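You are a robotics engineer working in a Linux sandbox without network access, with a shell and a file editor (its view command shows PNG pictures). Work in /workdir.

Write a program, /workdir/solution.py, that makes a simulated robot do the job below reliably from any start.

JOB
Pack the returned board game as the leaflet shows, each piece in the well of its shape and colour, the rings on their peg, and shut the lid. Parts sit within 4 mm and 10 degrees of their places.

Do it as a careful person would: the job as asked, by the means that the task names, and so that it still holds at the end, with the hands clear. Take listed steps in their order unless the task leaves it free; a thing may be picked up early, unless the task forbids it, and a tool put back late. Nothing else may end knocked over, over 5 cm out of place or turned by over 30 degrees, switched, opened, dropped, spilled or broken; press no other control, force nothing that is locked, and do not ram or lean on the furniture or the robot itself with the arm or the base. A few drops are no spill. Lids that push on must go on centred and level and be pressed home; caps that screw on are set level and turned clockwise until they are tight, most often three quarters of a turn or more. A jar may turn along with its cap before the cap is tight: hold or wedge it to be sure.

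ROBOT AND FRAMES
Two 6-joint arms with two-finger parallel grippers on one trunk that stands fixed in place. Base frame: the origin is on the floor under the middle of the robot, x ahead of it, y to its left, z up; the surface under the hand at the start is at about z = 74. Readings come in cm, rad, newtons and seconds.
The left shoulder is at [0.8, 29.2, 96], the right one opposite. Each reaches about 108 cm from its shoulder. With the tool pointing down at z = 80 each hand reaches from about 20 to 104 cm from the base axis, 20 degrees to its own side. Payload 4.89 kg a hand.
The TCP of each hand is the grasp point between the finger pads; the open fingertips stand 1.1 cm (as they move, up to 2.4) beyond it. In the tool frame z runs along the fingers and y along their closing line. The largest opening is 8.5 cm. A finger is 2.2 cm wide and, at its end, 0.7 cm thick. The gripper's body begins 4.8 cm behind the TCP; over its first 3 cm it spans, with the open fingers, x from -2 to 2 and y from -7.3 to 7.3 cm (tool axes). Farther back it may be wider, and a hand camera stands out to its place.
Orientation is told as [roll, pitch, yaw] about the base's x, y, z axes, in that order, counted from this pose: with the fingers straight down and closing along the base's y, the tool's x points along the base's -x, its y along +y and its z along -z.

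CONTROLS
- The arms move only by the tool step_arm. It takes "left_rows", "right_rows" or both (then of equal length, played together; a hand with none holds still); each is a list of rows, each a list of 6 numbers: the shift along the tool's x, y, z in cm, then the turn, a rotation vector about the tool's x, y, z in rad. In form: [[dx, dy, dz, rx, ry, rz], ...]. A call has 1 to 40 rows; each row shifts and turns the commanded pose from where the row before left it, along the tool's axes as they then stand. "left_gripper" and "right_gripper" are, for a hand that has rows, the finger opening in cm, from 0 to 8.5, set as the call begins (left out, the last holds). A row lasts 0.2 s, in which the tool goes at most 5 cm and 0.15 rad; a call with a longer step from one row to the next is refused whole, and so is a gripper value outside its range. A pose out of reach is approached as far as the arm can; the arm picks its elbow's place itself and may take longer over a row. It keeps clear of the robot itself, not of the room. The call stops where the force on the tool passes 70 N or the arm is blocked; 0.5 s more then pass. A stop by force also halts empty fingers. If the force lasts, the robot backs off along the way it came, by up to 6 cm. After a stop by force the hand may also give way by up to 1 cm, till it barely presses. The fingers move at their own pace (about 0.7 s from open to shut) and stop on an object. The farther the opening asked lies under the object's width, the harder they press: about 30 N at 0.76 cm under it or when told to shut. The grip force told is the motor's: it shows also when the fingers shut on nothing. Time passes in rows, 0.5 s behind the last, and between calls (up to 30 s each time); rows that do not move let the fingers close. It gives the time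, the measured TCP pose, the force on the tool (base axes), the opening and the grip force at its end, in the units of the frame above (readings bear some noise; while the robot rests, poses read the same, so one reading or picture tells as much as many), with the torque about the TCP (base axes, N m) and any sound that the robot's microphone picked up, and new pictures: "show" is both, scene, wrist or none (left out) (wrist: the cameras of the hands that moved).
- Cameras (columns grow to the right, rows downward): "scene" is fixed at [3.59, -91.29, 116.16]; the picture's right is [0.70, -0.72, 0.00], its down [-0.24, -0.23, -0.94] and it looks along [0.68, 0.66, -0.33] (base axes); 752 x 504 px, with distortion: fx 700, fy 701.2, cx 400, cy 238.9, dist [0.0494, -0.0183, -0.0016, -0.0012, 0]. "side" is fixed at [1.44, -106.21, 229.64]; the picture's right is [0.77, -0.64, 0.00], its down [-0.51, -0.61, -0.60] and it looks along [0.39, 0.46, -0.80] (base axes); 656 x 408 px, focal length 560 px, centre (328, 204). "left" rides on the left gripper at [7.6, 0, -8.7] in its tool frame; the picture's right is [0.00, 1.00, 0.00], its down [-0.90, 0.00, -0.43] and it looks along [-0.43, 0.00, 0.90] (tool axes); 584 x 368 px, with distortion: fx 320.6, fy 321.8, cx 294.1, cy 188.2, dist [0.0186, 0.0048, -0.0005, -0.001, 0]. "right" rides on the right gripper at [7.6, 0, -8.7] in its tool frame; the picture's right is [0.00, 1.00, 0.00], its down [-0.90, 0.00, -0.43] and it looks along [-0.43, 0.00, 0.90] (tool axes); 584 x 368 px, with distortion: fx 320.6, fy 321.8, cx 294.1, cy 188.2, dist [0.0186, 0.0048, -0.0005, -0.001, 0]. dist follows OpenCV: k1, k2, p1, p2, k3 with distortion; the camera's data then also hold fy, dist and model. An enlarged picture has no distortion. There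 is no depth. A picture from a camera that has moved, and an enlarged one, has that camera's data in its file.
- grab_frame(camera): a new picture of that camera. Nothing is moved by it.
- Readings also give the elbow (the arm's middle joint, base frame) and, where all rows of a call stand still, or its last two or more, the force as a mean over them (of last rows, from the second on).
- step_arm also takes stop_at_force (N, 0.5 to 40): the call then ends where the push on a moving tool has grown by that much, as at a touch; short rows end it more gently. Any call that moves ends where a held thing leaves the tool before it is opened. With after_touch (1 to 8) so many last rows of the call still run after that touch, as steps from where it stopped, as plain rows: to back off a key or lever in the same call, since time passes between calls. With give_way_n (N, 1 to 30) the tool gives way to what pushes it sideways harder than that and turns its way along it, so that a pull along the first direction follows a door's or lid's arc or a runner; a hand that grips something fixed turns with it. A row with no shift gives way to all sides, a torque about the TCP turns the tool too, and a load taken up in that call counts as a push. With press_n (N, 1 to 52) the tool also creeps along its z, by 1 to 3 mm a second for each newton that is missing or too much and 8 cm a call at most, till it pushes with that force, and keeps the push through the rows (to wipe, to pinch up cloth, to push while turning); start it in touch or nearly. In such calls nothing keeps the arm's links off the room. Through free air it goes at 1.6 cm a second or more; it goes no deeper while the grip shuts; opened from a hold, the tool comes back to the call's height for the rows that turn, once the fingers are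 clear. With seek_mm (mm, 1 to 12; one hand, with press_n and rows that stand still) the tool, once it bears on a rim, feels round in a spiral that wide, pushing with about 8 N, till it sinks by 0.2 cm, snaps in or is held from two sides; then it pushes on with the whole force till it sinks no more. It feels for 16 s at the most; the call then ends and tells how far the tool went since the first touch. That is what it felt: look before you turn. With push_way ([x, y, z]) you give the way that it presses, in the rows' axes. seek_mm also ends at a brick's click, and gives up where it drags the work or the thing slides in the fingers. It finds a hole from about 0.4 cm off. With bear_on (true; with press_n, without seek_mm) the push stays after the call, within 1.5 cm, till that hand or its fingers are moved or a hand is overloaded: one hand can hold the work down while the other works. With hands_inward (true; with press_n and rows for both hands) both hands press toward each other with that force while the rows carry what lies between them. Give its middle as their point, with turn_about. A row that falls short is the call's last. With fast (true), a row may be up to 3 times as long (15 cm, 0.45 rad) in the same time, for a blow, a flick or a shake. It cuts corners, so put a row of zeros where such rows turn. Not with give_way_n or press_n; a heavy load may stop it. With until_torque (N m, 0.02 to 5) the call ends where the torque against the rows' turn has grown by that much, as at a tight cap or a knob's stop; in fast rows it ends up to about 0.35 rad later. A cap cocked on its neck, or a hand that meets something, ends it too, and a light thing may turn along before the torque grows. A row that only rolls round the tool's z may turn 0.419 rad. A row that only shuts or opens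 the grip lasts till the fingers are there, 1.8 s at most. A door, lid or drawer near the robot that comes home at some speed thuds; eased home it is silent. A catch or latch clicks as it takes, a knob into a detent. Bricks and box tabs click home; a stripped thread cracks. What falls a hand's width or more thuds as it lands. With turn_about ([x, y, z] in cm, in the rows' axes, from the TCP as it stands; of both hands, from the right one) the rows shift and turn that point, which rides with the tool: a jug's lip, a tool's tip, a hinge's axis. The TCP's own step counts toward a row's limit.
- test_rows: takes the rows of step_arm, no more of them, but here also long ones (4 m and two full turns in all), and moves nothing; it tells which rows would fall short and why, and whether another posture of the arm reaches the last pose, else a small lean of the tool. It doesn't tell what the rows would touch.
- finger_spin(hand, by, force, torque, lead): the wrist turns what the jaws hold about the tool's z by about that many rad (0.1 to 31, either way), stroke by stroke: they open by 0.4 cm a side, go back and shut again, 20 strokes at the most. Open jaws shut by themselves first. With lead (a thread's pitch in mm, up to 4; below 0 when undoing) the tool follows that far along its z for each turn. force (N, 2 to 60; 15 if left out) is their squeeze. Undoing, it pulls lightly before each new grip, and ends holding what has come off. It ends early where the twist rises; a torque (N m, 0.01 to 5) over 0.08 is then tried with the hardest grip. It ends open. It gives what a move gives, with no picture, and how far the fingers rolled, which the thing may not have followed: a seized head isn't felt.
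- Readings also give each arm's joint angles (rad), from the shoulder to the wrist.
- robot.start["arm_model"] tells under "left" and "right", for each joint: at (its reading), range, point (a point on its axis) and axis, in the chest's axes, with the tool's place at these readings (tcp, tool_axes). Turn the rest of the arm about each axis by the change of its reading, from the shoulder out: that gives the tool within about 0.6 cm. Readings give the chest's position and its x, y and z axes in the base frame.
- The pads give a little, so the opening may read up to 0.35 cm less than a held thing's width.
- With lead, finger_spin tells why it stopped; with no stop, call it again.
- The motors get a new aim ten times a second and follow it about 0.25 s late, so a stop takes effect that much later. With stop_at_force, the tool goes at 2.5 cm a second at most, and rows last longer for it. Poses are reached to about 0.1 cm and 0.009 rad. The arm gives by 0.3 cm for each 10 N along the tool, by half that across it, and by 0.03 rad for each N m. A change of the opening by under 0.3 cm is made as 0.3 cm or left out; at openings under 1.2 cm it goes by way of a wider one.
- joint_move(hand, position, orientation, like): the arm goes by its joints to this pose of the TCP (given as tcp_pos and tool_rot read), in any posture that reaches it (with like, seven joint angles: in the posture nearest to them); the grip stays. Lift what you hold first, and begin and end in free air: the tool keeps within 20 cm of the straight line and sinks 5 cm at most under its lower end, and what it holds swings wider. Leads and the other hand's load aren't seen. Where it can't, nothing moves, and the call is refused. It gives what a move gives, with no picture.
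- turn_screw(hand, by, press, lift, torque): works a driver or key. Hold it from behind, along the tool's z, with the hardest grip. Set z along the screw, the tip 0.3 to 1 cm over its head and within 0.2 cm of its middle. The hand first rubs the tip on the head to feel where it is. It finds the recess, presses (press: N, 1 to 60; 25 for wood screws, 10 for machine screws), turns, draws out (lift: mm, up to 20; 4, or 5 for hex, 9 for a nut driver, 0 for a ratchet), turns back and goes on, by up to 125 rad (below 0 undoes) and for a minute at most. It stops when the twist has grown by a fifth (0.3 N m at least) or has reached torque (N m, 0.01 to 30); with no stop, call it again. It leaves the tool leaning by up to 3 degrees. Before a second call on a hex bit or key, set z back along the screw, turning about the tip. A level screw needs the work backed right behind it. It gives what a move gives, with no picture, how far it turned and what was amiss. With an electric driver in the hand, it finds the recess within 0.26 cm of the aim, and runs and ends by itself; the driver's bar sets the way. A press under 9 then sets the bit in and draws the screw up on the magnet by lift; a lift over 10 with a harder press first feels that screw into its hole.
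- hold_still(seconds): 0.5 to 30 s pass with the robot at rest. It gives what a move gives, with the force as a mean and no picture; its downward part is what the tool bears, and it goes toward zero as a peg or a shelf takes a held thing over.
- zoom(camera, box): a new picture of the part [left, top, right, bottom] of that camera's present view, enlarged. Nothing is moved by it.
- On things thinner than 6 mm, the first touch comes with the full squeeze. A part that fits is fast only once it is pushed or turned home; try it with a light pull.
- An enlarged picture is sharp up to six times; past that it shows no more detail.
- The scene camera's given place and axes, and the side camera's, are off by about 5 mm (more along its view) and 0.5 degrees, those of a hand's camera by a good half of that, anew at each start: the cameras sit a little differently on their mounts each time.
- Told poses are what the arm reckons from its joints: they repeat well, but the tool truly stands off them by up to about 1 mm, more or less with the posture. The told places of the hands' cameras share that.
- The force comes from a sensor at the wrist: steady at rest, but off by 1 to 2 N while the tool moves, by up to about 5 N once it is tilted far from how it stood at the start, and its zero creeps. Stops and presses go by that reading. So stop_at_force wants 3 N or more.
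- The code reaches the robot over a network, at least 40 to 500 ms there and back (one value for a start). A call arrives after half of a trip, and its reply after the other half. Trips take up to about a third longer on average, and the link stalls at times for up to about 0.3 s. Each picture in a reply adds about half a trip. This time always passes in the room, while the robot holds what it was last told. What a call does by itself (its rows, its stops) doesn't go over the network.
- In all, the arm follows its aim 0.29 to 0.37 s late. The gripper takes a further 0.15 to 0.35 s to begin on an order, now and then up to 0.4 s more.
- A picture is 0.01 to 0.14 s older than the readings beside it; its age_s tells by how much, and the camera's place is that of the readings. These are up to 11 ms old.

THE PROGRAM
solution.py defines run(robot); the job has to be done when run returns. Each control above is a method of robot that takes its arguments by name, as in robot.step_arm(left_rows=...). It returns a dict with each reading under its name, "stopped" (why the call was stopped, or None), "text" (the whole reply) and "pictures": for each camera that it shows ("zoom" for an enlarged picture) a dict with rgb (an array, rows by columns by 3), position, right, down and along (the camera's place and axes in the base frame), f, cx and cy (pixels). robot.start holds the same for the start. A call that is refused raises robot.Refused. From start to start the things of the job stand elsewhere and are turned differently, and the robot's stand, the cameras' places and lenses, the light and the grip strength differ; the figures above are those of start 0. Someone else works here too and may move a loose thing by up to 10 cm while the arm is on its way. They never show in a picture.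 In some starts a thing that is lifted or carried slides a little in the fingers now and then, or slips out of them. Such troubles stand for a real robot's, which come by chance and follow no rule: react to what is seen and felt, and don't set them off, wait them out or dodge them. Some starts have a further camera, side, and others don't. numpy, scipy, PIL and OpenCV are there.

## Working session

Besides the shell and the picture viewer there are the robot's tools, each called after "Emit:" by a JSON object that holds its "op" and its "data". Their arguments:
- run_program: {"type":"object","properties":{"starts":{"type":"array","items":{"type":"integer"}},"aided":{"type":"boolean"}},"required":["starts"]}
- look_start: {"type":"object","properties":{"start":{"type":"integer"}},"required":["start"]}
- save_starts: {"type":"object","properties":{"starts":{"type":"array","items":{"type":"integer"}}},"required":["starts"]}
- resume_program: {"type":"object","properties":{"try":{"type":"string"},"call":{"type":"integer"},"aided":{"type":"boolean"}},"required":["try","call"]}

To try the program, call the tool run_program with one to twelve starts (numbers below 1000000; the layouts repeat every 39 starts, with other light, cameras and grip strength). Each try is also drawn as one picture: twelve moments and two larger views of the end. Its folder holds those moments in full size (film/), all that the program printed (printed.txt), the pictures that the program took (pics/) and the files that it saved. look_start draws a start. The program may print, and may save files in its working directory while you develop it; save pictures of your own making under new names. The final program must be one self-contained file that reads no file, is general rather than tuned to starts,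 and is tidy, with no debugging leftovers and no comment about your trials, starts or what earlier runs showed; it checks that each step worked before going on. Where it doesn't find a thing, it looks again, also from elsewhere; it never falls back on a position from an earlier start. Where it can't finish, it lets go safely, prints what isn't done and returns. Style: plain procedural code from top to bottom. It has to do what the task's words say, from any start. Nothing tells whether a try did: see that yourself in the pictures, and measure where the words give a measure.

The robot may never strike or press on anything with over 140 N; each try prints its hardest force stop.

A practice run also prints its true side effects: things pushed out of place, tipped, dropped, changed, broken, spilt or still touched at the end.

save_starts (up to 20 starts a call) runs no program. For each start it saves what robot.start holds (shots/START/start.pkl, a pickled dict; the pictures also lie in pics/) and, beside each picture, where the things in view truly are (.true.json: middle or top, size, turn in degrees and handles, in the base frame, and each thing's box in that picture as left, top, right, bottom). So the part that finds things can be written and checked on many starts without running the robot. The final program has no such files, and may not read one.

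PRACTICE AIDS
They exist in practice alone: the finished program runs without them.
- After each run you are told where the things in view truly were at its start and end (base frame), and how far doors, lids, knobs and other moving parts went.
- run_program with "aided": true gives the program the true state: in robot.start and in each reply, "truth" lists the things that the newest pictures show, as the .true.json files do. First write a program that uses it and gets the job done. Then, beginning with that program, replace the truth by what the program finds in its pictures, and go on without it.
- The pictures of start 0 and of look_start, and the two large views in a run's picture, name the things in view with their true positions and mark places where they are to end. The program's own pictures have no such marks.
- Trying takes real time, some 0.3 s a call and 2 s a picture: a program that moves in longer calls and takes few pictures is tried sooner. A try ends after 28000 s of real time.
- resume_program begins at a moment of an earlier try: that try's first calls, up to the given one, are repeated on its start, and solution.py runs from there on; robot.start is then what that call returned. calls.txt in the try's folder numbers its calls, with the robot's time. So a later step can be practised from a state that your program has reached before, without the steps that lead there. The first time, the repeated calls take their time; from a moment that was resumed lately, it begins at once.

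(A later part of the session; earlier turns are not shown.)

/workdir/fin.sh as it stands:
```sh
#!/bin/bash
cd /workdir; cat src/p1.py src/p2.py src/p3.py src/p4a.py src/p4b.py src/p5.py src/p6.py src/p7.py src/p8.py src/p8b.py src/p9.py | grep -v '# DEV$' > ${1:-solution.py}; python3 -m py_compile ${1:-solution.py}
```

Emit:
{"op": "run_program", "data": {"starts": [1,2,6,7,9,12,15,18,23,27,31,36], "aided": true}}

```text
start 1: the program ran to its end; ended at 1436 s after 445 calls; force stops 0; side effects: none; picture: runs/040_start1/film.png
truly, at the start (base frame, cm): wooden game case middle [70.2, -11.0, 76.2], turned -6.0 degrees; purple card pack middle [65.3, 49.3, 76.1], turned -95.0 degrees; teal card pack middle [92.1, -51.5, 76.1], turned -72.0 degrees; white die middle [72.7, 22.6, 74.9], turned -146.0 degrees; white die middle [78.9, 9.2, 74.9], turned 120.0 degrees; red boat middle [84.6, 32.4, 75.3], turned 85.0 degrees; blue boat middle [75.8, -40.4, 75.3], turned -147.0 degrees; green boat middle [66.3, 22.0, 75.3], turned -132.0 degrees; yellow boat middle [94.5, -11.6, 75.3], turned -39.0 degrees; island tile middle [55.8, 26.3, 74.9], turned 62.0 degrees; island tile middle [89.3, -30.8, 74.9], turned -90.0 degrees; island tile middle [82.8, 41.7, 74.9], turned 14.0 degrees; life ring middle [56.7, 40.8, 74.5], turned 98.0 degrees; life ring middle [62.0, 34.4, 74.5], turned 93.0 degrees; life ring middle [88.5, -42.2, 74.5], turned -175.0 degrees; sand timer middle [60.4, -36.2, 76.2], turned -130.0 degrees
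truly, at the end (base frame, cm): wooden game case middle [70.2, -11.0, 76.2], turned -6.0 degrees; purple card pack middle [65.3, 49.3, 76.1], turned -95.0 degrees; teal card pack middle [92.1, -51.5, 76.1], turned -72.0 degrees; white die middle [72.7, 22.6, 74.9], turned -146.0 degrees; white die middle [78.9, 9.2, 74.9], turned 120.0 degrees; red boat middle [84.6, 32.4, 75.3], turned 85.0 degrees; blue boat middle [75.8, -40.4, 75.3], turned -147.0 degrees; green boat middle [73.8, -13.6, 75.9], turned -6.0 degrees; yellow boat middle [81.6, -14.4, 75.9], turned -6.0 degrees; island tile middle [55.8, 26.3, 74.9], turned 62.0 degrees; island tile middle [89.3, -30.8, 74.9], turned -90.0 degrees; island tile middle [82.8, 41.7, 74.9], turned 14.0 degrees; life ring middle [56.7, 40.8, 74.5], turned 98.0 degrees; life ring middle [62.0, 34.4, 74.5], turned 93.0 degrees; life ring middle [88.5, -42.2, 74.5], turned -175.0 degrees; sand timer middle [76.8, -8.9, 76.8], turned 176.0 degrees
The black sand timer slipped out of the fingers.
Round 0 filled True [-0.1  0.   2.2] calls 158
The black sand timer slipped out of the fingers.
Round 1 filled True [ 0.  -0.1  2.2] calls 213
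The black sand timer slipped out of the fingers.
Round 2 filled True [0.1 0.  2.2] calls 304
The black sand timer slipped out of the fingers.
Round 3 filled True [ 0.1 -0.1  2.2] calls 338
Round 4 filled True [ 0.  -0.1  2.2] calls 361
The black sand timer slipped out of the fingers.
Round 5 filled True [-0.1 -0.1  2.2] calls 445
Took 1654 s real, 445 calls

start 2: the program ran to its end; ended at 1453 s after 365 calls; force stops 0; side effects: none; picture: runs/040_start2/film.png
truly, at the start (base frame, cm): wooden game case middle [72.3, -0.2, 76.2], turned 180.0 degrees; purple card pack middle [60.6, 19.2, 76.1], turned 80.0 degrees; teal card pack middle [75.6, -30.8, 76.1], turned 11.0 degrees; white die middle [77.6, 33.9, 74.9], turned 79.0 degrees; white die middle [80.6, 17.5, 74.9], turned -104.0 degrees; red boat middle [62.9, 42.8, 75.3], turned 162.0 degrees; blue boat middle [97.4, -3.8, 75.3], turned 141.0 degrees; green boat middle [88.9, 18.2, 75.3], turned 98.0 degrees; yellow boat middle [73.3, -41.9, 75.3], turned 172.0 degrees; island tile middle [74.3, 19.2, 74.9], turned 72.0 degrees; island tile middle [78.7, -51.1, 74.9], turned 144.0 degrees; island tile middle [71.9, 37.5, 74.9], turned 166.0 degrees; life ring middle [88.5, 37.2, 74.5], turned -26.0 degrees; life ring middle [60.1, 32.1, 74.5], turned -56.0 degrees; life ring middle [56.3, -37.6, 74.5], turned 62.0 degrees; sand timer middle [71.5, -17.5, 76.2], turned 67.0 degrees
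truly, at the end (base frame, cm): wooden game case middle [72.4, -0.1, 76.2], turned 179.0 degrees; purple card pack middle [60.6, 19.2, 76.1], turned 80.0 degrees; teal card pack middle [75.6, -30.8, 76.1], turned 11.0 degrees; white die middle [77.6, 33.9, 74.9], turned 79.0 degrees; white die middle [80.6, 17.5, 74.9], turned -104.0 degrees; red boat middle [62.9, 42.8, 75.3], turned 162.0 degrees; blue boat middle [97.4, -3.8, 75.3], turned 141.0 degrees; green boat middle [68.7, 2.2, 75.9], turned 180.0 degrees; yellow boat middle [61.0, 2.2, 75.9], turned 180.0 degrees; island tile middle [74.3, 19.2, 74.9], turned 72.0 degrees; island tile middle [78.7, -51.1, 74.9], turned 144.0 degrees; island tile middle [71.9, 37.5, 74.9], turned 166.0 degrees; life ring middle [88.5, 37.2, 74.5], turned -26.0 degrees; life ring middle [60.1, 32.1, 74.5], turned -56.0 degrees; life ring middle [56.3, -37.6, 74.5], turned 62.0 degrees; sand timer middle [65.9, -2.8, 76.8], turned -120.0 degrees
The black sand timer slipped out of the fingers.
Round 0 filled True [-0.  -0.1  2.2] calls 209
The black sand timer slipped out of the fingers.
Round 1 filled False [ 0.1 -0.1  2.2] calls 365
Took 1794 s real, 365 calls

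start 6: the program ran to its end; ended at 1584 s after 432 calls; force stops 0; side effects: none; picture: runs/040_start6/film.png
truly, at the start (base frame, cm): wooden game case middle [75.2, 6.2, 76.2], turned -93.0 degrees; purple card pack middle [56.4, 16.5, 76.1], turned -50.0 degrees; teal card pack middle [62.3, -24.6, 76.1], turned -80.0 degrees; white die middle [60.1, 22.3, 74.9], turned 94.0 degrees; white die middle [63.1, 41.9, 74.9], turned 27.0 degrees; red boat middle [77.1, 50.0, 75.3], turned 27.0 degrees; blue boat middle [54.0, -27.4, 75.3], turned -124.0 degrees; green boat middle [82.1, 35.3, 75.3], turned -15.0 degrees; yellow boat middle [91.0, -29.0, 75.3], turned 92.0 degrees; island tile middle [57.4, 57.8, 74.9], turned -141.0 degrees; island tile middle [58.8, 5.0, 74.9], turned -158.0 degrees; island tile middle [71.3, 28.9, 74.9], turned 69.0 degrees; life ring middle [61.8, 29.0, 74.5], turned -62.0 degrees; life ring middle [68.4, 44.4, 74.5], turned 122.0 degrees; life ring middle [59.4, -15.0, 74.5], turned 132.0 degrees; sand timer middle [64.0, -33.6, 76.2], turned -92.0 degrees
truly, at the end (base frame, cm): wooden game case middle [75.3, 6.2, 76.2], turned -93.0 degrees; purple card pack middle [56.4, 16.5, 76.1], turned -50.0 degrees; teal card pack middle [62.3, -24.6, 76.1], turned -80.0 degrees; white die middle [60.1, 22.3, 74.9], turned 94.0 degrees; white die middle [63.1, 41.9, 74.9], turned 27.0 degrees; red boat middle [77.1, 50.0, 75.3], turned 27.0 degrees; blue boat middle [54.0, -27.4, 75.3], turned -124.0 degrees; green boat middle [72.9, 2.4, 75.9], turned -91.0 degrees; yellow boat middle [72.5, -5.4, 75.9], turned -91.0 degrees; island tile middle [57.4, 57.8, 74.9], turned -141.0 degrees; island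 tile middle [58.8, 5.0, 74.9], turned -158.0 degrees; island tile middle [71.3, 28.9, 74.9], turned 69.0 degrees; life ring middle [61.8, 29.0, 74.5], turned -62.0 degrees; life ring middle [68.4, 44.4, 74.5], turned 122.0 degrees; life ring middle [59.4, -15.0, 74.5], turned 132.0 degrees; sand timer middle [77.7, -0.4, 76.8], turned -32.0 degrees
The black sand timer slipped out of the fingers.
Round 0 filled True [-0.3 -0.   2.2] calls 130
The black sand timer slipped out of the fingers.
Round 1 filled True [-0.1 -0.2  2.2] calls 180
The black sand timer slipped out of the fingers.
Round 2 filled True [-0.  -0.1  2.2] calls 240
The black sand timer slipped out of the fingers.
Round 3 filled True [0.  0.  2.2] calls 320
Round 4 filled True [ 0.1 -0.   2.2] calls 343
The black sand timer slipped out of the fingers.
Round 5 filled True [ 0.1 -0.1  2.2] calls 432
Took 1778 s real, 432 calls

start 7: the program ran to its end; ended at 1867 s after 549 calls; force stops 0; side effects: none; picture: runs/040_start7/film.png
truly, at the start (base frame, cm): wooden game case middle [73.1, -5.1, 76.2], turned -89.0 degrees; purple card pack middle [75.2, 32.9, 76.1], turned 137.0 degrees; teal card pack middle [67.9, -51.3, 76.1], turned -28.0 degrees; white die middle [79.8, 15.7, 74.9], turned 88.0 degrees; white die middle [76.9, 25.1, 74.9], turned -149.0 degrees; red boat middle [62.4, 17.9, 75.3], turned -8.0 degrees; blue boat middle [57.3, -43.6, 75.3], turned 63.0 degrees; green boat middle [62.9, 26.0, 75.3], turned 123.0 degrees; yellow boat middle [76.3, -43.7, 75.3], turned 164.0 degrees; island tile middle [71.1, 20.1, 74.9], turned 20.0 degrees; island tile middle [63.6, -28.7, 74.9], turned -126.0 degrees; island tile middle [78.8, 42.4, 74.9], turned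 -92.0 degrees; life ring middle [55.5, 36.4, 74.5], turned 128.0 degrees; life ring middle [90.8, 7.1, 74.5], turned 1.0 degrees; life ring middle [92.9, -20.0, 74.5], turned -172.0 degrees; sand timer middle [56.6, -28.4, 76.2], turned 99.0 degrees
truly, at the end (base frame, cm): wooden game case middle [73.1, -5.1, 76.2], turned -89.0 degrees; purple card pack middle [75.2, 32.9, 76.1], turned 137.0 degrees; teal card pack middle [67.9, -51.3, 76.1], turned -28.0 degrees; white die middle [79.8, 15.7, 74.9], turned 88.0 degrees; white die middle [76.9, 25.1, 74.9], turned -149.0 degrees; red boat middle [62.4, 17.9, 75.3], turned -8.0 degrees; blue boat middle [57.3, -43.6, 75.3], turned 63.0 degrees; green boat middle [70.9, -9.0, 75.9], turned -90.0 degrees; yellow boat middle [71.1, -16.8, 75.9], turned -88.0 degrees; island tile middle [71.1, 20.1, 74.9], turned 20.0 degrees; island tile middle [63.6, -28.7, 74.9], turned -126.0 degrees; island tile middle [78.8, 42.4, 74.9], turned -92.0 degrees; life ring middle [55.5, 36.4, 74.5], turned 128.0 degrees; life ring middle [90.8, 7.1, 74.5], turned 1.0 degrees; life ring middle [93.0, -19.9, 74.5], turned -172.0 degrees; sand timer middle [76.1, -11.4, 76.8], turned -28.0 degrees
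The yellow boat slipped out of the fingers.
The black sand timer slipped out of the fingers.
Round 0 filled True [-0.   0.1  2.2] calls 164
The black sand timer slipped out of the fingers.
Round 1 filled True [0.  0.  2.2] calls 214
The black sand timer slipped out of the fingers.
Round 2 filled True [-0.1  0.1  2.2] calls 281
The black sand timer slipped out of the fingers.
Round 3 filled True [-0.1  0.   2.2] calls 364
The black sand timer slipped out of the fingers.
The black sand timer slipped out of the fingers.
Round 4 filled True [ 0.1 -0.   2.2] calls 486
The black sand timer slipped out of the fingers.
Round 5 filled True [-0.1  0.2  2.2] calls 549
Took 1959 s real, 549 calls

start 9: the program ran to its end; ended at 1741 s after 518 calls; force stops 0; side effects: none; picture: runs/040_start9/film.png
truly, at the start (base frame, cm): wooden game case middle [79.1, -3.9, 76.2], turned -175.0 degrees; purple card pack middle [71.6, 32.7, 76.1], turned 28.0 degrees; teal card pack middle [68.6, -40.6, 76.1], turned 106.0 degrees; white die middle [74.8, 21.3, 74.9], turned 61.0 degrees; white die middle [84.7, 11.6, 74.9], turned -159.0 degrees; red boat middle [85.1, 35.6, 75.3], turned -86.0 degrees; blue boat middle [60.9, -46.1, 75.3], turned 151.0 degrees; green boat middle [59.2, 16.9, 75.3], turned -146.0 degrees; yellow boat middle [85.7, -40.7, 75.3], turned 149.0 degrees; island tile middle [69.1, 15.8, 74.9], turned -26.0 degrees; island tile middle [74.2, -30.7, 74.9], turned -176.0 degrees; island tile middle [57.3, 46.6, 74.9], turned 173.0 degrees; life ring middle [61.4, 28.5, 74.5], turned -37.0 degrees; life ring middle [90.4, 20.5, 74.5], turned 80.0 degrees; life ring middle [83.8, -59.8, 74.5], turned 16.0 degrees; sand timer middle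 [76.2, -51.3, 76.2], turned 118.0 degrees
truly, at the end (base frame, cm): wooden game case middle [79.1, -3.9, 76.2], turned -175.0 degrees; purple card pack middle [71.6, 32.7, 76.1], turned 28.0 degrees; teal card pack middle [68.6, -40.6, 76.1], turned 106.0 degrees; white die middle [74.8, 21.3, 74.9], turned 61.0 degrees; white die middle [84.7, 11.6, 74.9], turned -159.0 degrees; red boat middle [85.1, 35.6, 75.3], turned -86.0 degrees; blue boat middle [60.9, -46.1, 75.3], turned 151.0 degrees; green boat middle [75.1, -2.0, 75.9], turned -175.0 degrees; yellow boat middle [67.4, -2.7, 75.9], turned -175.0 degrees; island tile middle [69.1, 15.8, 74.9], turned -26.0 degrees; island tile middle [74.2, -30.7, 74.9], turned -176.0 degrees; island tile middle [57.3, 46.6, 74.9], turned 173.0 degrees; life ring middle [61.4, 28.5, 74.5], turned -37.0 degrees; life ring middle [90.4, 20.5, 74.5], turned 80.0 degrees; life ring middle [83.8, -59.8, 74.5], turned 16.0 degrees; sand timer middle [73.0, -7.3, 76.8], turned -174.0 degrees
The black sand timer slipped out of the fingers.
Round 0 filled True [ 0.1 -0.   2.2] calls 131
The black sand timer slipped out of the fingers.
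Round 1 filled True [-0.1  0.1  2.2] calls 181
The black sand timer slipped out of the fingers.
The black sand timer slipped out of the fingers.
Round 2 filled True [ 0.  -0.   2.2] calls 290
The black sand timer slipped out of the fingers.
Round 3 filled True [ 0.1 -0.1  2.2] calls 371
The black sand timer slipped out of the fingers.
Round 4 filled True [ 0.  -0.1  2.2] calls 425
The black sand timer slipped out of the fingers.
Round 5 filled True [-0.  -0.   2.2] calls 518
Took 1926 s real, 518 calls

start 12: the program ran to its end; ended at 1430 s after 445 calls; force stops 0; side effects: none; picture: runs/040_start12/film.png
truly, at the start (base frame, cm): wooden game case middle [76.5, 0.0, 76.2], turned -90.0 degrees; purple card pack middle [66.3, 35.5, 76.1], turned 167.0 degrees; teal card pack middle [65.7, -34.6, 76.1], turned 146.0 degrees; white die middle [65.7, 20.4, 74.9], turned 148.0 degrees; white die middle [72.6, 49.4, 74.9], turned -105.0 degrees; red boat middle [83.1, 33.5, 75.3], turned 126.0 degrees; blue boat middle [88.1, -25.6, 75.3], turned 78.0 degrees; green boat middle [73.2, 38.7, 75.3], turned -91.0 degrees; yellow boat middle [78.6, -45.4, 75.3], turned 19.0 degrees; island tile middle [66.8, 29.7, 74.9], turned 0.0 degrees; island tile middle [73.7, -27.1, 74.9], turned 63.0 degrees; island tile middle [81.5, 45.9, 74.9], turned 37.0 degrees; life ring middle [93.6, 37.5, 74.5], turned -60.0 degrees; life ring middle [74.4, 24.0, 74.5], turned 149.0 degrees; life ring middle [93.3, -36.6, 74.5], turned 17.0 degrees; sand timer middle [94.1, -30.9, 76.2], turned -36.0 degrees
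truly, at the end (base frame, cm): wooden game case middle [76.5, 0.0, 76.2], turned -90.0 degrees; purple card pack middle [66.3, 35.5, 76.1], turned 167.0 degrees; teal card pack middle [65.7, -34.6, 76.1], turned 146.0 degrees; white die middle [65.7, 20.4, 74.9], turned 148.0 degrees; white die middle [72.6, 49.4, 74.9], turned -105.0 degrees; red boat middle [83.1, 33.5, 75.3], turned 126.0 degrees; blue boat middle [88.1, -25.6, 75.3], turned 78.0 degrees; green boat middle [74.3, -3.9, 75.9], turned -90.0 degrees; yellow boat middle [74.3, -11.6, 75.9], turned -90.0 degrees; island tile middle [66.8, 29.7, 74.9], turned 0.0 degrees; island tile middle [73.7, -27.1, 74.9], turned 63.0 degrees; island tile middle [81.5, 45.9, 74.9], turned 37.0 degrees; life ring middle [93.6, 37.5, 74.5], turned -60.0 degrees; life ring middle [74.4, 24.0, 74.5], turned 149.0 degrees; life ring middle [93.3, -36.6, 74.5], turned 17.0 degrees; sand timer middle [79.3, -6.4, 76.8], turned 90.0 degrees
The black sand timer slipped out of the fingers.
Round 0 filled True [0.  0.1 2.2] calls 142
The black sand timer slipped out of the fingers.
Round 1 filled True [ 0.  -0.   2.2] calls 193
The black sand timer slipped out of the fingers.
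Round 2 filled True [ 0.  -0.   2.2] calls 246
The black sand timer slipped out of the fingers.
Round 3 filled True [-0.1 -0.   2.2] calls 300
The black sand timer slipped out of the fingers.
Round 4 filled True [-0.  -0.   2.2] calls 365
The black sand timer slipped out of the fingers.
Round 5 filled True [0.1 0.  2.2] calls 445
Took 1513 s real, 445 calls

start 15: the program ran to its end; ended at 1873 s after 539 calls; force stops 0; side effects: none; picture: runs/040_start15/film.png
truly, at the start (base frame, cm): wooden game case middle [71.7, -5.3, 76.2], turned -90.0 degrees; purple card pack middle [66.1, 39.9, 76.1], turned 132.0 degrees; teal card pack middle [86.2, -40.7, 76.1], turned -1.0 degrees; white die middle [82.1, 46.9, 74.9], turned 69.0 degrees; white die middle [60.0, 20.8, 74.9], turned 24.0 degrees; red boat middle [56.6, 12.0, 75.3], turned 113.0 degrees; blue boat middle [57.5, -12.8, 75.3], turned -98.0 degrees; green boat middle [87.9, 16.5, 75.3], turned 92.0 degrees; yellow boat middle [53.8, -37.6, 75.3], turned 49.0 degrees; island tile middle [65.3, 21.4, 74.9], turned -175.0 degrees; island tile middle [75.2, -29.9, 74.9], turned -27.0 degrees; island tile middle [75.7, 31.7, 74.9], turned 19.0 degrees; life ring middle [76.7, 24.7, 74.5], turned 142.0 degrees; life ring middle [66.0, 31.1, 74.5], turned 145.0 degrees; life ring middle [69.0, -43.2, 74.5], turned -13.0 degrees; sand timer middle [59.6, -53.4, 76.2], turned 16.0 degrees
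truly, at the end (base frame, cm): wooden game case middle [71.7, -5.3, 76.2], turned -90.0 degrees; purple card pack middle [66.1, 39.9, 76.1], turned 132.0 degrees; teal card pack middle [86.2, -40.7, 76.1], turned -1.0 degrees; white die middle [82.1, 46.9, 74.9], turned 69.0 degrees; white die middle [60.0, 20.8, 74.9], turned 24.0 degrees; red boat middle [56.6, 12.0, 75.3], turned 113.0 degrees; blue boat middle [57.5, -12.8, 75.3], turned -98.0 degrees; green boat middle [69.5, -9.1, 75.9], turned -90.0 degrees; yellow boat middle [69.4, -16.9, 75.9], turned -90.0 degrees; island tile middle [65.3, 21.4, 74.9], turned -175.0 degrees; island tile middle [75.2, -29.9, 74.9], turned -27.0 degrees; island tile middle [75.7, 31.7, 74.9], turned 19.0 degrees; life ring middle [76.7, 24.7, 74.5], turned 142.0 degrees; life ring middle [66.0, 31.1, 74.5], turned 145.0 degrees; life ring middle [69.0, -43.2, 74.5], turned -13.0 degrees; sand timer middle [74.5, -11.7, 76.8], turned -150.0 degrees
The black sand timer slipped out of the fingers.
Round 0 filled True [ 0.1 -0.1  2.2] calls 167
The black sand timer slipped out of the fingers.
Round 1 filled True [0.1 0.1 2.2] calls 217
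The black sand timer slipped out of the fingers.
Round 2 filled True [0.  0.  2.2] calls 293
The black sand timer slipped out of the fingers.
Round 3 filled True [ 0.  -0.1  2.2] calls 372
The black sand timer slipped out of the fingers.
Round 4 filled True [0.1 0.1 2.2] calls 460
The black sand timer slipped out of the fingers.
Round 5 filled True [0.  0.1 2.2] calls 539
Took 2019 s real, 539 calls

start 18: the program ran to its end; ended at 1390 s after 419 calls; force stops 0; side effects: none; picture: runs/040_start18/film.png
truly, at the start (base frame, cm): wooden game case middle [74.6, -6.0, 76.2], turned -83.0 degrees; purple card pack middle [86.4, 35.8, 76.1], turned 123.0 degrees; teal card pack middle [91.9, -46.5, 76.1], turned -166.0 degrees; white die middle [79.4, 38.5, 74.9], turned 70.0 degrees; white die middle [98.2, 13.2, 74.9], turned -47.0 degrees; red boat middle [83.4, 19.5, 75.3], turned 78.0 degrees; blue boat middle [71.1, -29.9, 75.3], turned -29.0 degrees; green boat middle [64.4, 17.8, 75.3], turned -88.0 degrees; yellow boat middle [74.0, -39.1, 75.3], turned 125.0 degrees; island tile middle [67.8, 31.4, 74.9], turned 81.0 degrees; island tile middle [62.4, -45.7, 74.9], turned 145.0 degrees; island tile middle [65.7, 41.9, 74.9], turned -94.0 degrees; life ring middle [76.7, 31.9, 74.5], turned 10.0 degrees; life ring middle [89.3, 22.0, 74.5], turned -159.0 degrees; life ring middle [70.8, -54.5, 74.5], turned -17.0 degrees; sand timer middle [80.1, -30.0, 76.2], turned -124.0 degrees
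truly, at the end (base frame, cm): wooden game case middle [74.6, -6.0, 76.2], turned -83.0 degrees; purple card pack middle [86.4, 35.8, 76.1], turned 123.0 degrees; teal card pack middle [91.9, -46.5, 76.1], turned -166.0 degrees; white die middle [79.4, 38.5, 74.9], turned 70.0 degrees; white die middle [98.2, 13.2, 74.9], turned -47.0 degrees; red boat middle [83.4, 19.5, 75.3], turned 78.0 degrees; blue boat middle [71.1, -29.9, 75.3], turned -29.0 degrees; green boat middle [72.8, -10.2, 75.9], turned -83.0 degrees; yellow boat middle [73.7, -17.7, 75.9], turned -83.0 degrees; island tile middle [67.8, 31.4, 74.9], turned 81.0 degrees; island tile middle [62.4, -45.7, 74.9], turned 145.0 degrees; island tile middle [65.7, 41.9, 74.9], turned -94.0 degrees; life ring middle [76.7, 31.9, 74.5], turned 10.0 degrees; life ring middle [89.3, 22.0, 74.5], turned -159.0 degrees; life ring middle [70.8, -54.5, 74.5], turned -17.0 degrees; sand timer middle [78.1, -12.1, 76.8], turned -83.0 degrees
The black sand timer slipped out of the fingers.
Round 0 filled True [ 0.1 -0.   2.2] calls 132
The black sand timer slipped out of the fingers.
Round 1 filled True [-0.1  0.   2.2] calls 183
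The black sand timer slipped out of the fingers.
Round 2 filled True [ 0.  -0.1  2.2] calls 242
The black sand timer slipped out of the fingers.
Round 3 filled True [ 0.  -0.   2.2] calls 305
Round 4 filled True [0.  0.  2.2] calls 328
The black sand timer slipped out of the fingers.
Round 5 filled True [ 0.1 -0.1  2.2] calls 419
Took 1701 s real, 419 calls

start 23: the program ran to its end; ended at 1744 s after 493 calls; force stops 0; side effects: none; picture: runs/040_start23/film.png
truly, at the start (base frame, cm): wooden game case middle [80.8, -0.6, 76.2], turned -86.0 degrees; purple card pack middle [65.6, 34.5, 76.1], turned 50.0 degrees; teal card pack middle [69.9, -32.0, 76.1], turned -19.0 degrees; white die middle [71.4, 54.8, 74.9], turned 180.0 degrees; white die middle [78.9, 26.4, 74.9], turned 179.0 degrees; red boat middle [85.5, 38.9, 75.3], turned 91.0 degrees; blue boat middle [75.8, -23.2, 75.3], turned -98.0 degrees; green boat middle [66.1, 21.9, 75.3], turned -120.0 degrees; yellow boat middle [96.5, -42.0, 75.3], turned 84.0 degrees; island tile middle [59.9, 14.1, 74.9], turned 139.0 degrees; island tile middle [110.1, -24.0, 74.9], turned -144.0 degrees; island tile middle [74.1, 31.9, 74.9], turned 83.0 degrees; life ring middle [59.6, 21.8, 74.5], turned 79.0 degrees; life ring middle [87.5, 28.8, 74.5], turned -42.0 degrees; life ring middle [82.7, -45.8, 74.5], turned -27.0 degrees; sand timer middle [69.6, -25.8, 76.2], turned 132.0 degrees
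truly, at the end (base frame, cm): wooden game case middle [80.7, -0.6, 76.2], turned -86.0 degrees; purple card pack middle [65.6, 34.5, 76.1], turned 50.0 degrees; teal card pack middle [69.9, -32.0, 76.1], turned -19.0 degrees; white die middle [71.4, 54.8, 74.9], turned 180.0 degrees; white die middle [78.9, 26.4, 74.9], turned 179.0 degrees; red boat middle [85.5, 38.9, 75.3], turned 91.0 degrees; blue boat middle [75.8, -23.2, 75.3], turned -98.0 degrees; green boat middle [78.6, -4.5, 75.9], turned -87.0 degrees; yellow boat middle [79.2, -12.3, 75.9], turned -86.0 degrees; island tile middle [59.9, 14.1, 74.9], turned 139.0 degrees; island tile middle [110.1, -24.0, 74.9], turned -144.0 degrees; island tile middle [74.1, 31.9, 74.9], turned 83.0 degrees; life ring middle [59.6, 21.8, 74.5], turned 79.0 degrees; life ring middle [87.5, 28.8, 74.5], turned -42.0 degrees; life ring middle [82.7, -45.8, 74.5], turned -27.0 degrees; sand timer middle [83.8, -6.8, 76.8], turned -88.0 degrees
The black sand timer slipped out of the fingers.
Round 0 filled True [ 0.  -0.   2.2] calls 139
The black sand timer slipped out of the fingers.
Round 1 filled True [-0.1 -0.   2.2] calls 193
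The black sand timer slipped out of the fingers.
The black sand timer slipped out of the fingers.
Round 2 filled True [-0.   0.   2.2] calls 299
The black sand timer slipped out of the fingers.
Round 3 filled True [-0.   0.   2.2] calls 365
The black sand timer slipped out of the fingers.
Round 4 filled True [0.  0.  2.2] calls 417
The black sand timer slipped out of the fingers.
Round 5 filled True [ 0.  -0.   2.2] calls 493
Took 1969 s real, 493 calls

start 27: the program ran to its end; ended at 1544 s after 455 calls; force stops 0; side effects: none; picture: runs/040_start27/film.png
truly, at the start (base frame, cm): wooden game case middle [84.0, 1.1, 76.2], turned -92.0 degrees; purple card pack middle [74.6, 50.5, 76.1], turned 125.0 degrees; teal card pack middle [96.6, -24.3, 76.1], turned 87.0 degrees; white die middle [68.8, 2.2, 74.9], turned 85.0 degrees; white die middle [71.9, 42.6, 74.9], turned 129.0 degrees; red boat middle [79.9, 27.9, 75.3], turned -81.0 degrees; blue boat middle [67.7, -43.4, 75.3], turned 94.0 degrees; green boat middle [85.9, 28.4, 75.3], turned 22.0 degrees; yellow boat middle [69.4, -28.0, 75.3], turned 63.0 degrees; island tile middle [67.2, 13.9, 74.9], turned -38.0 degrees; island tile middle [77.7, -35.6, 74.9], turned -173.0 degrees; island tile middle [89.6, 49.0, 74.9], turned -75.0 degrees; life ring middle [87.5, 37.3, 74.5], turned -83.0 degrees; life ring middle [97.8, 39.0, 74.5], turned -116.0 degrees; life ring middle [101.6, -34.2, 74.5], turned -172.0 degrees; sand timer middle [79.0, -25.0, 76.2], turned 150.0 degrees
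truly, at the end (base frame, cm): wooden game case middle [84.0, 1.1, 76.2], turned -93.0 degrees; purple card pack middle [74.6, 50.5, 76.1], turned 125.0 degrees; teal card pack middle [96.6, -24.3, 76.1], turned 87.0 degrees; white die middle [68.8, 2.2, 74.9], turned 85.0 degrees; white die middle [71.9, 42.6, 74.9], turned 129.0 degrees; red boat middle [79.9, 27.9, 75.3], turned -81.0 degrees; blue boat middle [67.7, -43.4, 75.3], turned 94.0 degrees; green boat middle [81.7, -2.6, 75.9], turned -93.0 degrees; yellow boat middle [81.3, -10.3, 75.9], turned -92.0 degrees; island tile middle [67.2, 13.9, 74.9], turned -38.0 degrees; island tile middle [77.7, -35.6, 74.9], turned -173.0 degrees; island tile middle [89.6, 49.0, 74.9], turned -75.0 degrees; life ring middle [87.5, 37.3, 74.5], turned -83.0 degrees; life ring middle [97.8, 39.0, 74.5], turned -116.0 degrees; life ring middle [101.6, -34.2, 74.5], turned -172.0 degrees; sand timer middle [86.6, -5.4, 76.8], turned 148.0 degrees
The black sand timer slipped out of the fingers.
Round 0 filled True [0.1 0.  2.2] calls 138
The black sand timer slipped out of the fingers.
Round 1 filled True [0.  0.  2.2] calls 189
The black sand timer slipped out of the fingers.
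Round 2 filled True [0.  0.  2.2] calls 268
The black sand timer slipped out of the fingers.
Round 3 filled True [ 0.2 -0.   2.2] calls 323
The black sand timer slipped out of the fingers.
Round 4 filled True [-0.1 -0.   2.2] calls 375
The black sand timer slipped out of the fingers.
Round 5 filled True [0.1 0.1 2.2] calls 455
Took 1597 s real, 455 calls

start 31: the program ran to its end; ended at 1756 s after 474 calls; force stops 0; side effects: none; picture: runs/040_start31/film.png
truly, at the start (base frame, cm): wooden game case middle [74.1, -8.4, 76.2], turned -94.0 degrees; purple card pack middle [58.6, 43.8, 76.1], turned 173.0 degrees; teal card pack middle [62.8, -34.5, 76.1], turned 36.0 degrees; white die middle [56.7, 2.0, 74.9], turned 138.0 degrees; white die middle [70.6, 35.3, 74.9], turned 115.0 degrees; red boat middle [74.3, 28.8, 75.3], turned -98.0 degrees; blue boat middle [94.3, -40.0, 75.3], turned -66.0 degrees; green boat middle [84.2, 28.9, 75.3], turned 8.0 degrees; yellow boat middle [83.1, -30.8, 75.3], turned -80.0 degrees; island tile middle [63.3, 27.6, 74.9], turned -161.0 degrees; island tile middle [75.2, -48.3, 74.9], turned -122.0 degrees; island tile middle [57.9, 9.2, 74.9], turned -98.0 degrees; life ring middle [69.5, 14.9, 74.5], turned 104.0 degrees; life ring middle [84.8, 14.5, 74.5], turned 113.0 degrees; life ring middle [87.5, -58.4, 74.5], turned -51.0 degrees; sand timer middle [75.5, -34.4, 76.2], turned -28.0 degrees
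truly, at the end (base frame, cm): wooden game case middle [74.1, -8.4, 76.2], turned -94.0 degrees; purple card pack middle [58.6, 43.8, 76.1], turned 173.0 degrees; teal card pack middle [62.8, -34.5, 76.1], turned 36.0 degrees; white die middle [56.0, 2.6, 74.9], turned 146.0 degrees; white die middle [70.6, 35.3, 74.9], turned 115.0 degrees; red boat middle [74.3, 28.8, 75.3], turned -98.0 degrees; blue boat middle [94.3, -40.0, 75.3], turned -66.0 degrees; green boat middle [71.5, -12.2, 75.9], turned -93.0 degrees; yellow boat middle [71.0, -19.8, 75.9], turned -95.0 degrees; island tile middle [63.3, 27.6, 74.9], turned -161.0 degrees; island tile middle [75.2, -48.3, 74.9], turned -122.0 degrees; island tile middle [57.9, 9.2, 74.9], turned -98.0 degrees; life ring middle [69.5, 14.9, 74.5], turned 104.0 degrees; life ring middle [84.8, 14.5, 74.5], turned 113.0 degrees; life ring middle [87.5, -58.4, 74.5], turned -51.0 degrees; sand timer middle [76.4, -15.0, 76.8], turned 85.0 degrees
The black sand timer slipped out of the fingers.
Round 0 filled True [-0.1  0.   2.2] calls 138
The black sand timer slipped out of the fingers.
Round 1 filled True [0.  0.1 2.2] calls 189
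The black sand timer slipped out of the fingers.
Round 2 filled True [-0.  -0.   2.2] calls 269
The black sand timer slipped out of the fingers.
Round 3 filled True [-0.1  0.   2.2] calls 332
The black sand timer slipped out of the fingers.
Round 4 filled True [ 0.  -0.   2.2] calls 411
The black sand timer slipped out of the fingers.
Round 5 filled True [0.  0.  2.2] calls 474
Took 2028 s real, 474 calls

start 36: the program ran to its end; ended at 1383 s after 425 calls; force stops 0; side effects: none; picture: runs/040_start36/film.png
truly, at the start (base frame, cm): wooden game case middle [79.1, -2.8, 76.2], turned -90.0 degrees; purple card pack middle [60.9, 13.9, 76.1], turned -150.0 degrees; teal card pack middle [86.2, -48.2, 76.1], turned -5.0 degrees; white die middle [71.9, 33.9, 74.9], turned -1.0 degrees; white die middle [68.2, 27.1, 74.9], turned 29.0 degrees; red boat middle [95.3, 44.0, 75.3], turned 54.0 degrees; blue boat middle [81.2, -33.1, 75.3], turned 89.0 degrees; green boat middle [83.8, 23.3, 75.3], turned 98.0 degrees; yellow boat middle [62.5, -35.6, 75.3], turned 179.0 degrees; island tile middle [62.7, 28.3, 74.9], turned -73.0 degrees; island tile middle [73.1, -48.0, 74.9], turned -174.0 degrees; island tile middle [76.9, 27.4, 74.9], turned -107.0 degrees; life ring middle [72.3, 19.2, 74.5], turned -21.0 degrees; life ring middle [85.5, 41.0, 74.5], turned -127.0 degrees; life ring middle [71.9, -36.6, 74.5], turned 155.0 degrees; sand timer middle [66.8, -27.2, 76.2], turned 158.0 degrees
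truly, at the end (base frame, cm): wooden game case middle [79.1, -2.8, 76.2], turned -90.0 degrees; purple card pack middle [60.9, 13.9, 76.1], turned -150.0 degrees; teal card pack middle [86.2, -48.2, 76.1], turned -5.0 degrees; white die middle [71.9, 33.9, 74.9], turned -1.0 degrees; white die middle [68.2, 27.1, 74.9], turned 29.0 degrees; red boat middle [95.3, 44.0, 75.3], turned 54.0 degrees; blue boat middle [81.2, -33.1, 75.3], turned 89.0 degrees; green boat middle [77.0, -6.6, 75.9], turned -90.0 degrees; yellow boat middle [76.9, -14.5, 75.9], turned -91.0 degrees; island tile middle [62.7, 28.3, 74.9], turned -73.0 degrees; island tile middle [73.1, -48.0, 74.9], turned -174.0 degrees; island tile middle [76.9, 27.4, 74.9], turned -107.0 degrees; life ring middle [72.3, 19.2, 74.5], turned -21.0 degrees; life ring middle [85.5, 41.0, 74.5], turned -127.0 degrees; life ring middle [71.9, -36.6, 74.5], turned 155.0 degrees; sand timer middle [81.9, -9.1, 76.8], turned 149.0 degrees
The black sand timer slipped out of the fingers.
Round 0 filled True [ 0.  -0.   2.2] calls 126
The black sand timer slipped out of the fingers.
Round 1 filled True [0.1 0.  2.2] calls 198
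The black sand timer slipped out of the fingers.
Round 2 filled True [ 0.1 -0.   2.2] calls 274
The black sand timer slipped out of the fingers.
Round 3 filled True [0.  0.1 2.2] calls 304
The black sand timer slipped out of the fingers.
Round 4 filled True [0.  0.1 2.2] calls 371
The black sand timer slipped out of the fingers.
Round 5 filled True [-0.1 -0.   2.2] calls 425
Took 1553 s real, 425 calls
```

```bash
cd /workdir && ls && grep -v "picture at\|   case \|search" runs/040_start2/dev.txt | head -80
```

```text
__pycache__
a1.py
a2.py
ba0.pkl
ba_case.py
ba_piece.py
build.sh
c1.py
c10.py
c2.py
c3.py
c4.py
c5.py
c6.py
c7.py
c8.py
c9.py
calls.py
crops.py
dev.py
e1.py
e10.py
e11.py
e2.py
e3.py
e4.py
e5.py
e6.py
e7.py
e8.py
e9.py
ed.py
f1.py
f2.py
f3.py
f4.py
f5.py
f6.py
fin.sh
final_037.py
g.py
g2.py
g3.py
g4.py
g5.py
h2.py
h3.py
h4.py
h5.py
h6.py
h7.py
hard.py
ih.py
leant.py
lib0.py
link.py
lint.py
logs.py
meas.py
mk.sh
mont.py
o1.txt
o2.txt
odd.py
off.py
pics
pm.py
pv.py
resume.sh
runs
s038.pkl
sc.py
see.py
shots
show.sh
solution.py
src
src_v1
src_v10
src_v10b
src_v11
src_v2
src_v3
src_v4
src_v5
src_v6
src_v7
src_v8
src_v9
start0
stats.py
t1.py
t2.py
t3.py
t4.py
t5.py
t6.py
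t7.py
t8.py
tc.py
tcases
timer_test.py
tkinds.pkl
tres.pkl
truth.py
v
views0.pkl
views1.pkl
vis0.py
w1.py
w10.py
w11.py
w12.py
w13.py
w14.py
w15.py
w16.py
w17.py
w18.py
w19.py
w2.py
w20.py
w21.py
w22.py
w23.py
w24.py
w25.py
w26.py
w3.py
w4.py
w5.py
w6.py
w7.py
w8.py
w9.py
wedged.pkl
why.py
x1.py
x2.py
x3.py
x4.py
x4_0.pkl
x4_1.pkl
x5.py
y1.py
y2.py
y3.py
y4.py
y5.py
y6.py
y7.py
y8.py
y9.py
z1.py
z2.py
z3.py
z4.py
z5.py
z6.py
   stack 0.75 [109.  -48.5] [108.9 -48.7] 0.06
calibrated left 7 [ 7.71 -0.03 -8.68]
calibrated right 7 [ 7.84  0.1  -8.93]
green boat 123.9
   fit 0.96 True 0.0
   take left [88.9 18.2] 0.88 0.17 0.02 0 1.0
   grip 0.71 [ 0.03 -0.13 -0.  ]
   load 0.68 0.68 0.67 [ 0. -0.  0.] [ 0. -0.  0.]
   load 0.83 0.83 [ 0. -0.  0.] [0. 0. 0.]
   entry [-0.01 -0.03  1.11]
   down stopped in row 10 [-0.   -0.02 -0.03] 0.0
   seated 0.93 0.72 [-0.05 -0.02] boat
yellow boat 182.6
   fit 0.67 True 0.01
   take right [ 73.2 -42. ] 0.55 0.35 0.01 8 1.1
   grip 0.44 [-0.09  0.02 -0.01]
   load 0.31 0.59 0.87 [0.38 0.02 0.  ] [-0.  0.  0.]
   load 0.9 [0.38 0.03 0.  ] [-0.  0.  0.]
   entry [-0.03  0.01  1.12]
   down stopped in row 6  [-0.01  0.02  0.67] 0.38
   load 0.85 0.88 [0.38 0.03 0.  ] [-0.  0.  0.]
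   load 0.9 [0.38 0.03 0.  ] [-0.  0.  0.]
   entry [0.01 0.02 1.1 ]
   down stopped in row 10 [ 0.01 -0.01  0.03] 0.38
   seated 0.8 0.71 [-0.23 -0.02] boat
black sand timer 254.5
   no plan []
   behind 0 17 (np.float64(15.223373741763593), 'left', array([ 1.  , 19.5 ,  0.96,  0.35,  1.  ]))
   ajar 115 0.8403023
   fit 0.79 True 0.0
   take right [ 71.5 -17.4] 0.62 0.04 0.08 0 1.0
   grip 0.89 [-0.05  0.04 -0.  ]
   TESTDROP 4
The black sand timer slipped out of the fingers.
   at [ 61.9 -48.5  80. ] [10.5 48.3  6. ] 407.1
   sand [14.5 10.4]
   TIMER 0 views 4 score 0.68 err 0.06 up 0.01 at [19.4 54.1  1.2] true [19.4 54.1  1.2]
   examine sand timer black 4 0.68 [19.4 54.1  1.2] 90
   sand [23.5 13.1]
   TIMER 1 views 6 score 0.66 err 0.05 up 0.01 at [19.5 54.2  1.2] true [19.4 54.1  1.2]
   examine sand timer black 6 0.66 [19.5 54.2  1.2] 89
   raised 114.8 114.8 0.0
   fit 0.86 False 0.06
   take right [ 55.  -54.8] 0.66 0.06 0.01 1 4.5
   grip 0.81 [-0.01  0.04  0.  ]
   load 0.85 0.84 [ 0.  0. -0.] [ 0. -0.  0.]
   relayed [ 66.2 -32.   75.2] 0.0
   sand [ 3.1 12. ]
   TIMER 2 views 3 score 0.73 err 0.08 up -0.01 at [ 8.1 32.   1.2] true [ 8.1 31.9  1.2]
   examine sand timer black 3 0.73 [ 8.1 32.   1.2] 91
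   sand [ 7.1 18.7]
   TIMER 3 views 5 score 0.75 err 0.09 up -0.0 at [ 8.  32.   1.2] true [ 8.1 31.9  1.2]
   examine sand timer black 5 0.75 [ 8.  32.   1.2] 90
   fit 0.84 False 0.07
   take right [ 66.2 -32.1] 0.75 0.07 0.02 32 8.7
   grip 0.85 [-0.06  0.04  0.03]
   load 0.61 0.63 0.61 [ 0.  0. -0.] [ 0.  0. -0.]
   load 0.7 0.71 0.69 [ 0.   -0.01  0.  ] [ 0.  0. -0.]
   entry [-0.02  0.02  1.09]
   down stopped in row 10 [ 0.02 -0.01  0.02] 0.01
   seated 0.45 0.31 [ 0.03 -0.01] sand timer
   sand [10.6  0. ]
   TIMER 4 views 4 score 0.52 err 0.06 up 1.0 at [6.4 2.8 2.8] true [6.4 2.7 2.8]
   examine sand timer black 4 0.52 [6.4 2.8 2.8] 0
   sand [17.9  0. ]
   TIMER 5 views 6 score 0.54 err 0.06 up 1.0 at [6.4 2.8 2.8] true [6.4 2.7 2.8]
   examine sand timer black 6 0.54 [6.4 2.8 2.8] 0
Round 0 filled True [-0.  -0.1  2.2] calls 209
black sand timer 723.4
   fit 0.76 False 0.05
   take left [65.9 -3. ] 0.54 0.05 0.01 0 0.7
   grip 0.66 [-0.02 -0.12 -0.  ]
   TESTDROP 2
The black sand timer slipped out of the fingers.
   at [68.9 -6.  75.4] [3.3 5.7 1.4] 755.7
   sand [12.9 12.2]
   TIMER 6 views 4 score 0.7 err 0.15 up 0.2 at [5.2 7.  2.7] true [5.2 6.9 2.6]
   examine sand timer black 4 0.7 [5.2 7.  2.7] 78
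   sand [16.6 15.3]
   TIMER 7 views 6 score 0.69 err 0.11 up 0.2 at [5.2 7.1 2.7] true [5.2 7.  2.6]
```

```bash
cd /workdir && ./fin.sh && python3 lint.py solution.py; wc -l solution.py; cat runs/040_start2/printed.txt | head -40
```

```text
UNDEFINED play_rows refusal
2288 lines
2287 solution.py
The black sand timer slipped out of the fingers.
Round 0 filled True [-0.  -0.1  2.2] calls 209
The black sand timer slipped out of the fingers.
Round 1 filled False [ 0.1 -0.1  2.2] calls 365
Took 1794 s real, 365 calls
```

```bash
cd /workdir && grep -v "picture at\|   case \|search" runs/040_start2/dev.txt | tail -n +80
```

```text
   TIMER 7 views 6 score 0.69 err 0.11 up 0.2 at [5.2 7.1 2.7] true [5.2 7.  2.6]
   examine sand timer black 6 0.69 [5.2 7.1 2.7] 79
   fit 0.84 False 0.18
   take left [65.1 -8.2] 0.69 0.18 0.02 24 6.4
   grip 0.73 [ 0.06 -0.12 -0.02]
   load 0.55 0.56 0.57 0.73 [ 0.   -0.07  0.  ] [ 0. -0. -0.]
   load 0.5 0.52 0.53 0.77 [-0.   -0.06 -0.  ] [ 0.  0. -0.]
   entry [-0.04 -0.05  1.12]
   down stopped in row 9  [-0.01  0.02  0.16] 0.06
   seated 0.28 0.3 [-0.04 -0.06] sand timer
   sand [9.1 0.2]
   TIMER 8 views 4 score 0.29 err 2.29 up 0.5 at [6.4 5.  2.7] true [6.5 2.7 2.8]
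   examine sand timer black 4 0.29 [6.4 5.  2.7] 60
   no plan []
   behind 0 13 (np.float64(15.223373741763593), 'left', array([ 1.  , 19.5 ,  0.96,  0.35,  1.  ]))
   ajar 115 0.9940217
   raised 114.8 114.8 0.0
   no plan []
   sand [6.7 0. ]
   TIMER 9 views 3 score 0.29 err 5.23 up 0.93 at [6.2 7.8 2.9] true [6.3 2.6 2.8]
   examine sand timer black 3 0.29 [6.2 7.8 2.9] 21
   sand [0. 0.]
   TIMER 10 views 3 score 0.34 err 0.21 up 1.0 at [6.5 2.7 2.8] true [6.4 2.6 2.8]
   examine sand timer black 3 0.34 [6.5 2.7 2.8] 0
   no plan []
   behind 0 17 (np.float64(15.223373741763593), 'left', array([ 1.  , 19.5 ,  0.96,  0.35,  1.  ]))
   ajar 115 0.99262905
   raised 114.8 114.8 0.0
   no plan []
   sand [6.7 0. ]
   TIMER 11 views 3 score 0.3 err 5.15 up 0.96 at [6.  7.8 3.4] true [6.4 2.7 2.8]
   examine sand timer black 3 0.3 [6.  7.8 3.4] 16
   sand [0. 0.]
   TIMER 12 views 3 score 0.37 err 0.08 up 1.0 at [6.5 2.7 2.8] true [6.5 2.6 2.8]
   examine sand timer black 3 0.37 [6.5 2.7 2.8] 0
   sand [0.4 0. ]
   TIMER 13 views 5 score 0.35 err 0.07 up 1.0 at [6.6 2.8 2.8] true [6.5 2.7 2.8]
   examine sand timer black 5 0.35 [6.6 2.8 2.8] 0
Round 1 filled False [ 0.1 -0.1  2.2] calls 365
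Took 1794 s real, 365 calls
```

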